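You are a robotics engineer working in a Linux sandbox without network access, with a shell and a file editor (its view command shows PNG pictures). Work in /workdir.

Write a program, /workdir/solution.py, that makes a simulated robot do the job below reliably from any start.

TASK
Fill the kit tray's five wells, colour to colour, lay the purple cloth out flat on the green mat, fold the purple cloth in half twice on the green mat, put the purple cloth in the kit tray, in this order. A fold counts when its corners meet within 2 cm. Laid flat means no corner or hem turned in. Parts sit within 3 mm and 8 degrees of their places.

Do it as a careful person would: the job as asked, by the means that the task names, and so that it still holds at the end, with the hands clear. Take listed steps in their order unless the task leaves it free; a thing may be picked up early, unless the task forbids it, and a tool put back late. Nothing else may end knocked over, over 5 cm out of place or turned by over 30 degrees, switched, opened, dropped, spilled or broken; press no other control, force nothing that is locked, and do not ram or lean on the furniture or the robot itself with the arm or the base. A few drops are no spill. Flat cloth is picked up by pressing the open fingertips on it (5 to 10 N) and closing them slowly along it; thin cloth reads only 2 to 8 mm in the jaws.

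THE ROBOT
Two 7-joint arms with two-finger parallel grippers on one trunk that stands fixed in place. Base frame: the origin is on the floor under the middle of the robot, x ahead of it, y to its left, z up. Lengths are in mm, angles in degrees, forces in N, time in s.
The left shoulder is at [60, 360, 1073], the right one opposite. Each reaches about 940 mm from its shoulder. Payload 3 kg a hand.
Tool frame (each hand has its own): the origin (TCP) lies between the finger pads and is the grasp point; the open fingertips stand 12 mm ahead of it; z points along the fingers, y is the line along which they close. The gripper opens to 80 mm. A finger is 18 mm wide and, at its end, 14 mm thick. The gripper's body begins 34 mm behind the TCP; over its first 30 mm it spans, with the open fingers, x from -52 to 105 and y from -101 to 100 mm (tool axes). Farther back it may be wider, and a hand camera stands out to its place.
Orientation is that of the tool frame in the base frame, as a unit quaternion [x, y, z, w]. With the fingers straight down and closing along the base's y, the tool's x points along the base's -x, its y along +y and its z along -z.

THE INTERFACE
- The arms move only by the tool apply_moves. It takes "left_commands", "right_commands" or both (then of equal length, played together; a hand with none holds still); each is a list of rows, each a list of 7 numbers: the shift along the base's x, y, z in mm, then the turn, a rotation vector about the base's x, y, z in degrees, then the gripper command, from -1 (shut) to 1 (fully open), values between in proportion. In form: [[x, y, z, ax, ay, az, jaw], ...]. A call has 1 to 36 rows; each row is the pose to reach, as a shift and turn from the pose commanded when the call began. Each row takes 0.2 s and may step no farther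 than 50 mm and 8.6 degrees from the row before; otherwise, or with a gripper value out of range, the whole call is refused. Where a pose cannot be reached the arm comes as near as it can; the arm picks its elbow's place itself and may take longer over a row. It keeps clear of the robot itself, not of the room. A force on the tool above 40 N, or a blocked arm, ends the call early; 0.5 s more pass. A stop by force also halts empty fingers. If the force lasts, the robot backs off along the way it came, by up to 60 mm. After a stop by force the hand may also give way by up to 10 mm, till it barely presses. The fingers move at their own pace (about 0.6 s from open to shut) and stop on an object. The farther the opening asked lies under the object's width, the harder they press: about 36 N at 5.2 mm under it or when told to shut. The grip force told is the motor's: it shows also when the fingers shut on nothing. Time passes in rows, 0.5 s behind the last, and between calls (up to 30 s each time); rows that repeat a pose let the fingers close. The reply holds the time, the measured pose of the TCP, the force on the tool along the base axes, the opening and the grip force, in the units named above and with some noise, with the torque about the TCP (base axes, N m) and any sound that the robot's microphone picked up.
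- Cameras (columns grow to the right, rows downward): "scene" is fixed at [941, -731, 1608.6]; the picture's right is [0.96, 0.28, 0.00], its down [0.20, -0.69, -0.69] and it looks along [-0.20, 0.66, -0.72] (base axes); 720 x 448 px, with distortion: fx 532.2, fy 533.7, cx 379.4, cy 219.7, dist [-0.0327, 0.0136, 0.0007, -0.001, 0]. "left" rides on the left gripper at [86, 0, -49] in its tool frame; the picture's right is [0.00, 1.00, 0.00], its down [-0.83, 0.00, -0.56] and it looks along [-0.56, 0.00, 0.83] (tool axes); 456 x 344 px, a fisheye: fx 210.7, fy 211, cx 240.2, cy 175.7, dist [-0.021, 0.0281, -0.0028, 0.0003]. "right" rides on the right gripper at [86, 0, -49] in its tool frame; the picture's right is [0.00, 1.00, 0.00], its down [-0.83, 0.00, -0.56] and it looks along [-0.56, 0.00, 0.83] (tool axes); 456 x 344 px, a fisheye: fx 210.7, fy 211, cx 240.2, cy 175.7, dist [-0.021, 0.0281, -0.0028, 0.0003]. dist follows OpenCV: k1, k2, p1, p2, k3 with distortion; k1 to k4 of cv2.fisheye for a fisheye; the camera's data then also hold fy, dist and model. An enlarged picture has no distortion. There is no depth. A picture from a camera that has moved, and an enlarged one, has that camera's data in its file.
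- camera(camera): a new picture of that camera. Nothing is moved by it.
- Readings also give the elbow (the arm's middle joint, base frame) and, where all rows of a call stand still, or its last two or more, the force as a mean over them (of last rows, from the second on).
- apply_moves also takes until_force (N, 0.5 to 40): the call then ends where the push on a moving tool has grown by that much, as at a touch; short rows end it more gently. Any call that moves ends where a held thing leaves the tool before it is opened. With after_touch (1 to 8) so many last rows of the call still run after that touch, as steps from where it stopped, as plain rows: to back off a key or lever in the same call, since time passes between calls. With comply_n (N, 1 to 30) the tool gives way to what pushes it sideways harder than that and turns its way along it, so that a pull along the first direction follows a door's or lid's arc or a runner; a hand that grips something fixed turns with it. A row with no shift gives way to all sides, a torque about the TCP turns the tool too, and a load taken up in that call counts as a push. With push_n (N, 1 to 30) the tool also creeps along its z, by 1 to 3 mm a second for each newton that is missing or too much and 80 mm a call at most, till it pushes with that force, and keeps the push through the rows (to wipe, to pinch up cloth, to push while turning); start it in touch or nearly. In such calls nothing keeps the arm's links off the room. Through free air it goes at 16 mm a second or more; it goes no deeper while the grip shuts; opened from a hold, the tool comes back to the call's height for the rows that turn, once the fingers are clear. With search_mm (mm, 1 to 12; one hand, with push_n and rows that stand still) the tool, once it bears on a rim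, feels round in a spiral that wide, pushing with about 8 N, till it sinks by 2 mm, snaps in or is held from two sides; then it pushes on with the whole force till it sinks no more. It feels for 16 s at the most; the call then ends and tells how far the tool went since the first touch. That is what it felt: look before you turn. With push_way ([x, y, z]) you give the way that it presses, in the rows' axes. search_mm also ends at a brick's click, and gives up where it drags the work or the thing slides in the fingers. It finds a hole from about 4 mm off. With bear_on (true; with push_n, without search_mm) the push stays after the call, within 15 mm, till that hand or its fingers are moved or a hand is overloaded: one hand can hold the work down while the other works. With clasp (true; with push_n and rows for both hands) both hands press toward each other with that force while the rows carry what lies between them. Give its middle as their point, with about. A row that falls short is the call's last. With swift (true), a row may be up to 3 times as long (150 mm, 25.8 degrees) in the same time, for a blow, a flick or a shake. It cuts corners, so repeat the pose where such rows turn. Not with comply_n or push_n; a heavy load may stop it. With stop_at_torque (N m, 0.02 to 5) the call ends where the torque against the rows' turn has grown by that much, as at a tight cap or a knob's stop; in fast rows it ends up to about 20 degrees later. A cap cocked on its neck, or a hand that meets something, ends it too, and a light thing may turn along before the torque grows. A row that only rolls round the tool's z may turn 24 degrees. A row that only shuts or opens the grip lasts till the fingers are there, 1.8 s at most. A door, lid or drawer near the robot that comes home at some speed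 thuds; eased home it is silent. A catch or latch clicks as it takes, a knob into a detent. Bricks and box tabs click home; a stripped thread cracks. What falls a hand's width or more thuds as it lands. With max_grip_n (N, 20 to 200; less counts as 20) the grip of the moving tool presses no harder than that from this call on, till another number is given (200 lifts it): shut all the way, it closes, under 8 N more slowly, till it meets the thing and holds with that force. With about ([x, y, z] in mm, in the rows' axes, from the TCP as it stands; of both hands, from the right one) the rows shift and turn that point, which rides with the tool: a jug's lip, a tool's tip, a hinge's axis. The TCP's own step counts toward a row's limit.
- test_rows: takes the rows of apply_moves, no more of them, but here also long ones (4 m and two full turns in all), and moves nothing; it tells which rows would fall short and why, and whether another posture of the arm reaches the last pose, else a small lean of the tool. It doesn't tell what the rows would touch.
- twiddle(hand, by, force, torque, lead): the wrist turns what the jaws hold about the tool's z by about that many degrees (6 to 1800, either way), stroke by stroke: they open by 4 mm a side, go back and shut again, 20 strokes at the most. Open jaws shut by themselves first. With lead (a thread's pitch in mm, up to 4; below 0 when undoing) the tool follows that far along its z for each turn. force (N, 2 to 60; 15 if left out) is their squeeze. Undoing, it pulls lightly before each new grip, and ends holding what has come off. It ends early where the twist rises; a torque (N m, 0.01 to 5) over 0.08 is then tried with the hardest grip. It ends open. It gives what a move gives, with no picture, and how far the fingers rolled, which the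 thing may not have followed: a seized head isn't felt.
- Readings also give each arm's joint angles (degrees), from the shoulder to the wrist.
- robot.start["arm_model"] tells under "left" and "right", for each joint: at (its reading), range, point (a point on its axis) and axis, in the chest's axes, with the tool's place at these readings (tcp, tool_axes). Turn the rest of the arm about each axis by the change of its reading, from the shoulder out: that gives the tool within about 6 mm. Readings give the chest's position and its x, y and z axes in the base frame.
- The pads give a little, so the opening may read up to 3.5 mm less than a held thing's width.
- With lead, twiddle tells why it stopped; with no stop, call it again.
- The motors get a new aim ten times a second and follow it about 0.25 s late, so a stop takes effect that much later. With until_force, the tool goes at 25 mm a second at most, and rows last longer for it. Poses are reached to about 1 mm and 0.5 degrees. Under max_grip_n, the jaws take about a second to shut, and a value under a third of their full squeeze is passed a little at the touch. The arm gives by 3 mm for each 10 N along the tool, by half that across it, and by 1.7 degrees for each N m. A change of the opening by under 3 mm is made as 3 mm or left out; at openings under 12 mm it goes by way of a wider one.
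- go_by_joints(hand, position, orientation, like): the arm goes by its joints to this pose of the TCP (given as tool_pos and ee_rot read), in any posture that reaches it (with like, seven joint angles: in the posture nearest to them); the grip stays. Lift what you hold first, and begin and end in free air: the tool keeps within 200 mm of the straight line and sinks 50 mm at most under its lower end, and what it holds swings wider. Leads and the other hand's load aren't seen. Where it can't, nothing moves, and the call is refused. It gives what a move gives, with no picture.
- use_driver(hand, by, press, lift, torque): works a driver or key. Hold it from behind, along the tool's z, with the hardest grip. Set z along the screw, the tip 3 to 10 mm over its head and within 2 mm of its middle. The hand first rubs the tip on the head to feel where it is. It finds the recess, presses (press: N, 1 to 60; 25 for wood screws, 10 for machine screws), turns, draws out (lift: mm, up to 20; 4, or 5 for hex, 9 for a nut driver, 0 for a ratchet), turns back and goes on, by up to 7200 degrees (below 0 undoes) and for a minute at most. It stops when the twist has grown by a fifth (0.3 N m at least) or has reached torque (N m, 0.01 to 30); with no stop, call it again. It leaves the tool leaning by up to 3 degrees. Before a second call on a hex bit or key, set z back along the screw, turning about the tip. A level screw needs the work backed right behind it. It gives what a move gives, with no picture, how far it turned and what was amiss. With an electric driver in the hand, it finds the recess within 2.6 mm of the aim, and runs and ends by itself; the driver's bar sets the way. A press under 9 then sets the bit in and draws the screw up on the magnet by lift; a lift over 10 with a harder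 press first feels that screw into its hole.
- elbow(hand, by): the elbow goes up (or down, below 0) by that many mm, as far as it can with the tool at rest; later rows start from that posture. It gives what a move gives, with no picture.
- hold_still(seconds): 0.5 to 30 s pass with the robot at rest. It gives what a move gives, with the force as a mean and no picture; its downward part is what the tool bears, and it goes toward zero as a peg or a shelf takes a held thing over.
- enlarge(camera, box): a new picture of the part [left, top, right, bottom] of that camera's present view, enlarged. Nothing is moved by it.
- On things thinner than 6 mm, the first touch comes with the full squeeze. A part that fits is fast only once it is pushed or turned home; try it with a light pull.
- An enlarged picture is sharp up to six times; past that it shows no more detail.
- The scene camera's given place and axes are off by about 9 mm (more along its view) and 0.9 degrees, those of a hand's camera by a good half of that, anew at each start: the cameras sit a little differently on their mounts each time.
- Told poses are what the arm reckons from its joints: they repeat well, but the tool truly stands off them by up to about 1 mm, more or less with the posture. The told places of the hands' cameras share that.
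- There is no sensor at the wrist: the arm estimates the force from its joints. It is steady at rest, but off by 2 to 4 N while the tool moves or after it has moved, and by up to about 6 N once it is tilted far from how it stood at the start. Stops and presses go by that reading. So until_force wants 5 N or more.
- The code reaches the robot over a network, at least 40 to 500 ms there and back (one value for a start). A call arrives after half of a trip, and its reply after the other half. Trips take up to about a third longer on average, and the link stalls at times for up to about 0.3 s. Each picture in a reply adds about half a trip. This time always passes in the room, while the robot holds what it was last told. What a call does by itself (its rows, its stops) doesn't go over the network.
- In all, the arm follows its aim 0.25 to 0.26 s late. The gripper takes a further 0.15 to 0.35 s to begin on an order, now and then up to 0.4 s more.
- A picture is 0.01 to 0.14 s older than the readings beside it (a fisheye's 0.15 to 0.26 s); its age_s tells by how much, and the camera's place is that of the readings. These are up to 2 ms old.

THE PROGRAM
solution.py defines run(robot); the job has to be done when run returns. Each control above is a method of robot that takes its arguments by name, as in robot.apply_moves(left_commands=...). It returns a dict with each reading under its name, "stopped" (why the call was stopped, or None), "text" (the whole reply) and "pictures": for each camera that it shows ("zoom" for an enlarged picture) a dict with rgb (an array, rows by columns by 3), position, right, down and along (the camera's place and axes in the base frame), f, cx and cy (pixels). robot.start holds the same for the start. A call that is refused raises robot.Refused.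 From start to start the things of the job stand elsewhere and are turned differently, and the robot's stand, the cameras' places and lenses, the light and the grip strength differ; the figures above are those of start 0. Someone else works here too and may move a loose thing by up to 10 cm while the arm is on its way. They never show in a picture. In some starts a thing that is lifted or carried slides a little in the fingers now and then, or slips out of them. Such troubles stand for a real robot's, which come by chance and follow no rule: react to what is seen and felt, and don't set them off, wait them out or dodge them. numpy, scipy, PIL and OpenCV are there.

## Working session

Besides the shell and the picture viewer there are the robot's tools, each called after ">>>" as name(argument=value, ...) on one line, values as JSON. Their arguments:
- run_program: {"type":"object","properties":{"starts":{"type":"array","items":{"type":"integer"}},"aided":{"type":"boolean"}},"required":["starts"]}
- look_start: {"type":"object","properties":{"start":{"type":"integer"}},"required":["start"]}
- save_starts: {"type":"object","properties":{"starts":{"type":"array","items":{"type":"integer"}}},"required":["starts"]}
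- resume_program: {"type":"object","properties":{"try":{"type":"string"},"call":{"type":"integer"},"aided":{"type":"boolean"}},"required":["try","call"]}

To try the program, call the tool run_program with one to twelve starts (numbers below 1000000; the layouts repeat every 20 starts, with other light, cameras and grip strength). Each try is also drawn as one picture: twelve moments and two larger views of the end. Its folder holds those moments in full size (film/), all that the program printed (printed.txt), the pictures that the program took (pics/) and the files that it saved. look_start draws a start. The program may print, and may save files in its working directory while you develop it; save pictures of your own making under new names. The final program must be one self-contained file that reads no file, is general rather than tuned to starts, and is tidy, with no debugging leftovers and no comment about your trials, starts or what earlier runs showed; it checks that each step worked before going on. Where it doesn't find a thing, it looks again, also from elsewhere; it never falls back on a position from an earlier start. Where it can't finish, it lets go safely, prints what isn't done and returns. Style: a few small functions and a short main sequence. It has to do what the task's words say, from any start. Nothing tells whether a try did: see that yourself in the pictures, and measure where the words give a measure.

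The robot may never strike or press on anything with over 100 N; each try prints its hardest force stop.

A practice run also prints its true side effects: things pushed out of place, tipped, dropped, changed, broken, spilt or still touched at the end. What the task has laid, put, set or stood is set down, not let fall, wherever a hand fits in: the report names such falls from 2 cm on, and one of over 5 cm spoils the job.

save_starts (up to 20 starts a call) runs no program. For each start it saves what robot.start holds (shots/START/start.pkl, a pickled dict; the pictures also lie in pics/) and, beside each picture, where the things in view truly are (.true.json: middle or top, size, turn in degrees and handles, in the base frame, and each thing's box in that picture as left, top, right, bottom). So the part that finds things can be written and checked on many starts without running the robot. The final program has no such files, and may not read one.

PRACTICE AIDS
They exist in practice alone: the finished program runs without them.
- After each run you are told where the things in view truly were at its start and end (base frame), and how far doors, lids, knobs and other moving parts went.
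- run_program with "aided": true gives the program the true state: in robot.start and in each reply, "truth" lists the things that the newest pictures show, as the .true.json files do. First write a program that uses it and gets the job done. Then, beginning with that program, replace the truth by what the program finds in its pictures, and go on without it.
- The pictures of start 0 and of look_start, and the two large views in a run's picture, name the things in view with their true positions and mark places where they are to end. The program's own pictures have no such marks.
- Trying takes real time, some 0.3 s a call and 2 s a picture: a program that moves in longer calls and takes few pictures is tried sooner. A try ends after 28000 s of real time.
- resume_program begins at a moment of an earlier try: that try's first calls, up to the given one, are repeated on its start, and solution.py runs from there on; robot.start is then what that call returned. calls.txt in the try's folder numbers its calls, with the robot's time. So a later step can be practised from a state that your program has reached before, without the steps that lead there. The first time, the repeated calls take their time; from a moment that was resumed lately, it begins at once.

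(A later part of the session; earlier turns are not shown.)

View /workdir/runs/067_start327/film.png

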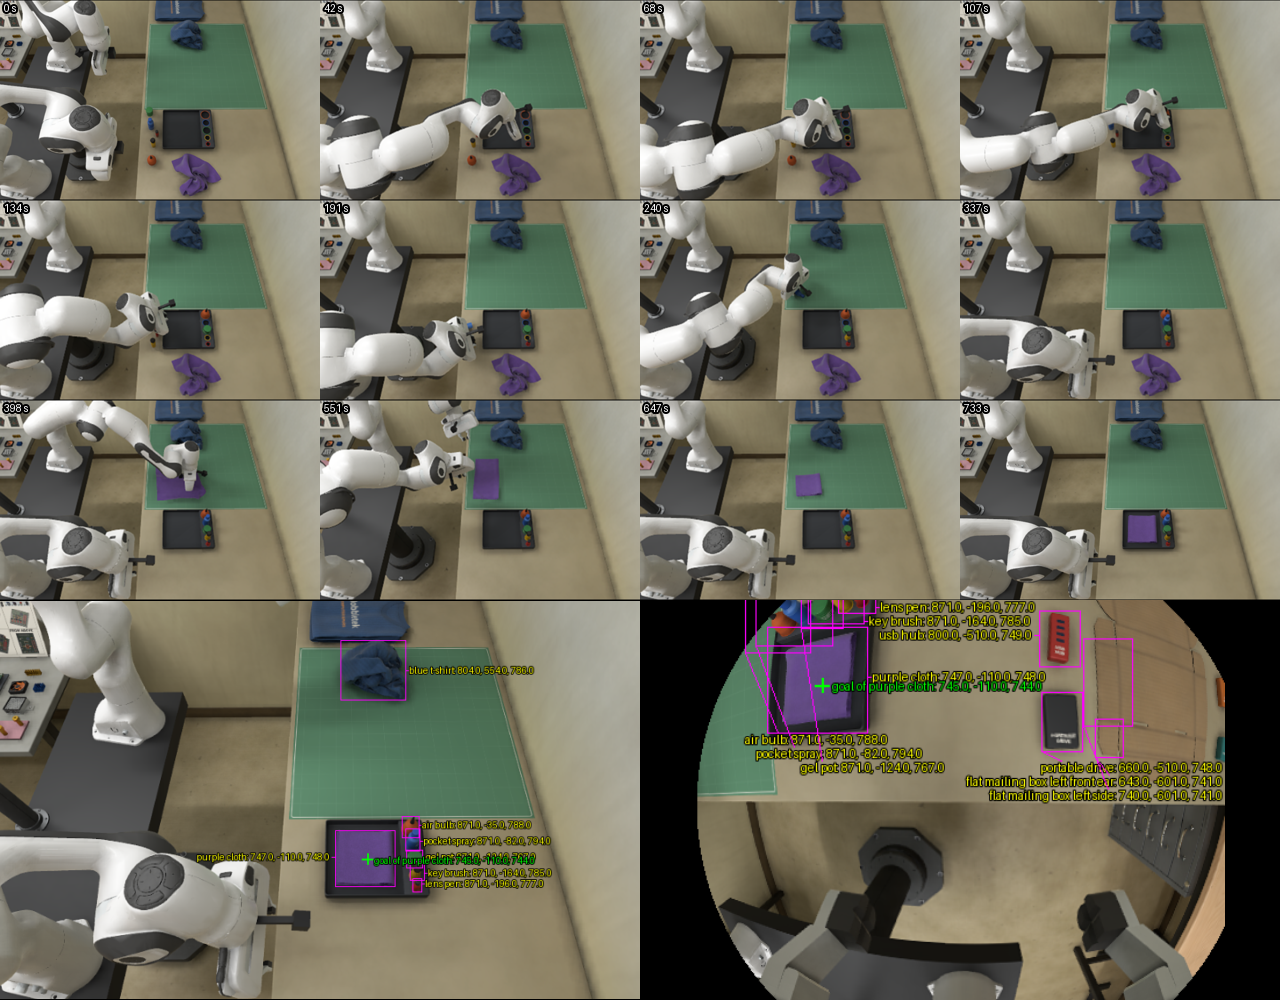

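View /workdir/dev/s.png

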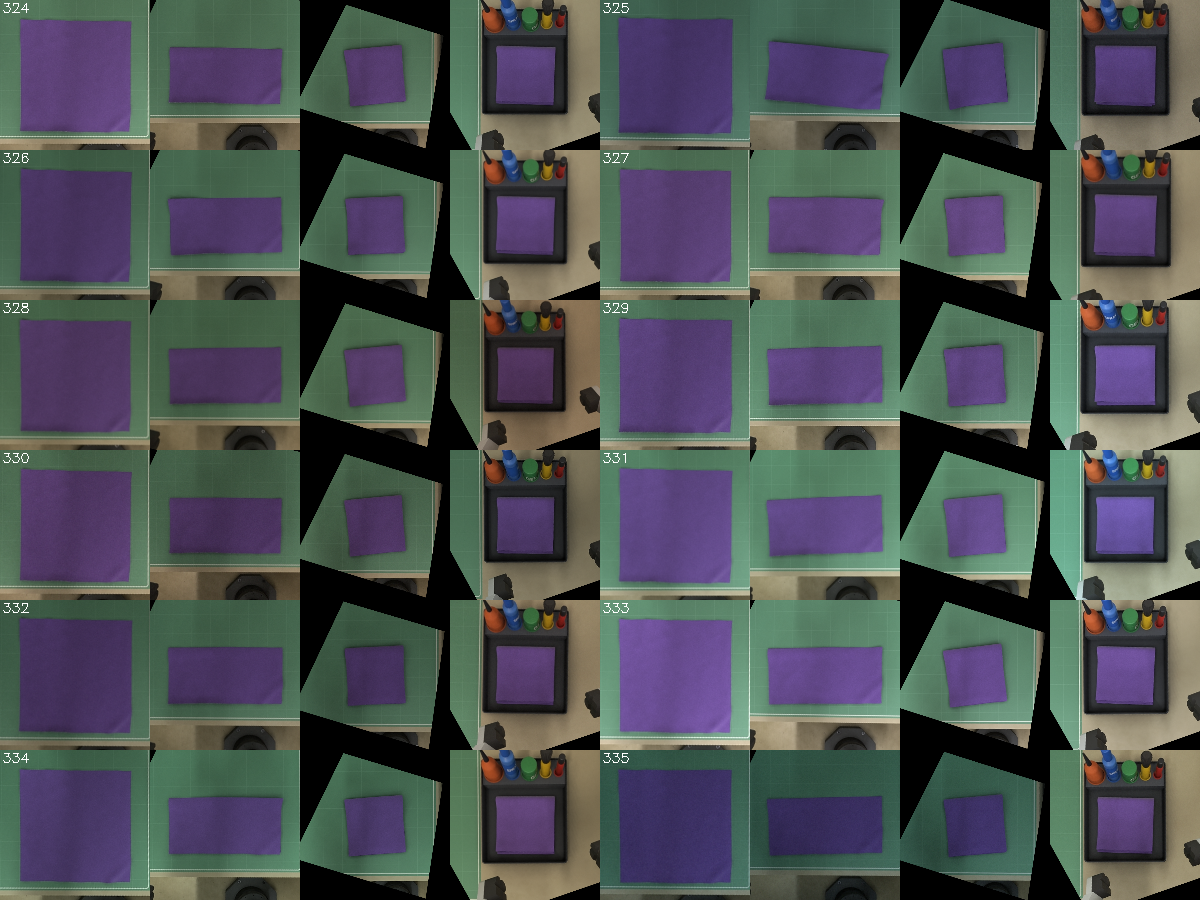

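```bash
cd /workdir && sed -n 66,86p runs/067_start327/calls.txt | cut -c1-200; echo; sed -n 24,44p runs/067_start330/calls.txt | cut -c1-200; ls runs/067_start327/pics | grep png | sed -n 1,70p | tr '\n' ' '; echo; ls runs/067_start330/pics | grep png | sed -n 1,30p | tr '\n' ' '
```

```text
66 110.8 s apply_moves
67 113.3 s apply_moves
68 113.4 s enlarge
69 116.1 s apply_moves
70 116.2 s enlarge
71 119.1 s apply_moves
72 119.2 s enlarge
73 120.7 s test_rows
74 123.1 s apply_moves
75 123.2 s enlarge
76 125.1 s apply_moves
77 127.0 s apply_moves
78 129.0 s apply_moves
79 130.9 s apply_moves
80 132.0 s apply_moves
81 133.8 s apply_moves
82 135.4 s apply_moves
83 137.4 s apply_moves
84 137.6 s enlarge
85 140.7 s apply_moves
86 140.8 s enlarge

24 51.4 s enlarge
25 54.5 s apply_moves
26 54.8 s enlarge
27 58.2 s apply_moves
28 58.6 s enlarge
29 62.0 s apply_moves
30 62.3 s enlarge
31 66.7 s apply_moves
32 67.0 s enlarge
33 67.7 s test_rows
34 70.7 s apply_moves
35 71.1 s enlarge
36 73.4 s apply_moves
37 75.4 s apply_moves
38 77.0 s apply_moves
39 79.1 s apply_moves
40 81.5 s apply_moves
41 81.9 s enlarge
42 85.5 s apply_moves
43 85.8 s enlarge
44 89.2 s apply_moves
000_left.png 000_right.png 000_scene.png 004_right.png 005_zoom.png 009_left.png 010_zoom.png 013_zoom.png 015_zoom.png 018_zoom.png 023_zoom.png 025_zoom.png 028_zoom.png 030_zoom.png 033_zoom.png 035_zoom.png 038_zoom.png 041_zoom.png 049_zoom.png 050_zoom.png 051_zoom.png 059_zoom.png 061_zoom.png 064_zoom.png 067_zoom.png 075_zoom.png 076_zoom.png 077_zoom.png 085_zoom.png 087_zoom.png 089_zoom.png 093_zoom.png 104_zoom.png 106_zoom.png 109_zoom.png 111_zoom.png 112_zoom.png 113_zoom.png 117_zoom.png 124_zoom.png 125_zoom.png 126_zoom.png 133_zoom.png 135_zoom.png 137_zoom.png 140_zoom.png 141_zoom.png 142_zoom.png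 146_zoom.png 153_zoom.png 154_zoom.png 155_zoom.png 162_zoom.png 164_zoom.png 166_zoom.png 169_zoom.png 170_zoom.png 171_zoom.png 173_zoom.png 187_zoom.png 188_zoom.png 189_zoom.png 203_zoom.png 205_zoom.png 207_zoom.png 211_zoom.png 217_zoom.png 218_zoom.png 219_zoom.png 226_zoom.png 
000_left.png 000_right.png 000_scene.png 004_right.png 005_zoom.png 009_left.png 010_zoom.png 013_zoom.png 016_zoom.png 018_zoom.png 024_zoom.png 026_zoom.png 029_zoom.png 031_zoom.png 034_zoom.png 036_zoom.png 039_zoom.png 041_zoom.png 045_zoom.png 053_zoom.png 056_zoom.png 058_zoom.png 062_zoom.png 070_zoom.png 071_zoom.png 072_zoom.png 080_zoom.png 082_zoom.png 085_zoom.png 088_zoom.png 
```

```bash
cd /workdir && python3 - <<'E'
import cv2,numpy as np
def row(run,ns):
    t=[]
    for n in ns:
        im=cv2.imread(f'runs/067_start{run}/pics/{n:03d}_zoom.png'); h,w=im.shape[:2]; s=min(300/w,220/h)
        im=cv2.resize(im,(int(w*s),int(h*s)),interpolation=cv2.INTER_AREA); c=np.zeros((220,300,3),np.uint8); c[:im.shape[0],:im.shape[1]]=im
        cv2.putText(c,f'{run} #{n}',(2,14),0,0.5,(255,255,255),1); t.append(c)
    return np.hstack(t)
cv2.imwrite('dev/inc.png',np.vstack([row(327,[89,93,104,109]),row(330,[41,45,56,58])]))
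E
sed -n 76,90p runs/067_start327/calls.txt; echo; sed -n 34,42p runs/067_start330/calls.txt
```

```text
76 125.1 s apply_moves
77 127.0 s apply_moves
78 129.0 s apply_moves
79 130.9 s apply_moves
80 132.0 s apply_moves
81 133.8 s apply_moves
82 135.4 s apply_moves
83 137.4 s apply_moves
84 137.6 s enlarge
85 140.7 s apply_moves
86 140.8 s enlarge
87 143.6 s apply_moves
88 143.8 s enlarge
89 146.4 s apply_moves
90 146.6 s enlarge

34 70.7 s apply_moves
35 71.1 s enlarge
36 73.4 s apply_moves
37 75.4 s apply_moves
38 77.0 s apply_moves
39 79.1 s apply_moves
40 81.5 s apply_moves
41 81.9 s enlarge
42 85.5 s apply_moves
```

View /workdir/dev/inc.png

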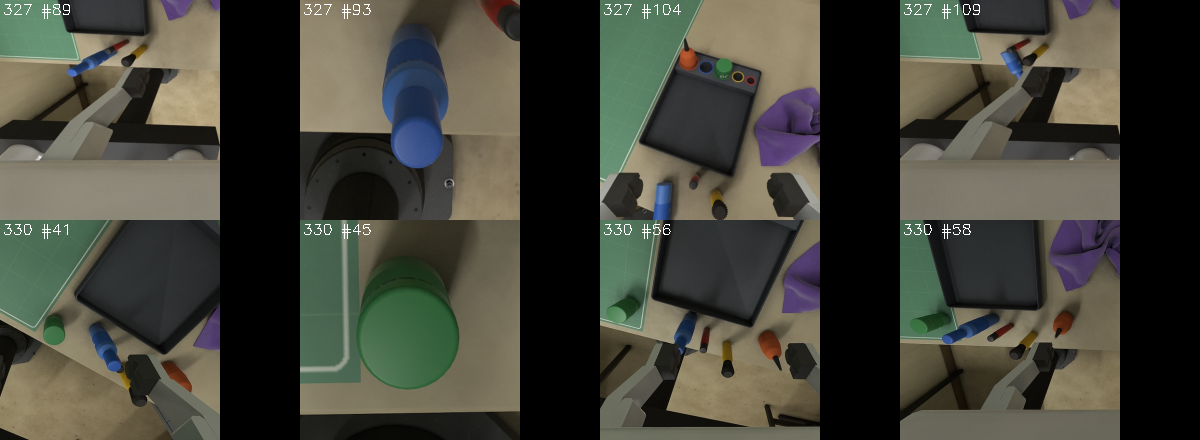

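```bash
cd /workdir && cmp solution.py runs/067_start335/solution.py && cmp solution.py runs/064_start300/solution.py && cmp solution.py runs/065_start323/solution.py && echo "same file as in all 36 tries"; grep -nE "open\(|truth|#D|imwrite|pickle|json|np\.(load|save)|sleep" solution.py; echo "prints:"; grep -n "print(" solution.py; cat runs/06[457]_start3*/printed.txt | sort | uniq -c
```

```text
same file as in all 36 tries
prints:
1378:        print("Done: the five wells are filled and the cloth lies folded in the tray.")
1380:        print(f"Stopped: {reason}. Not done: {'; '.join(undone)}.")
     36 Done: the five wells are filled and the cloth lies folded in the tray.
```

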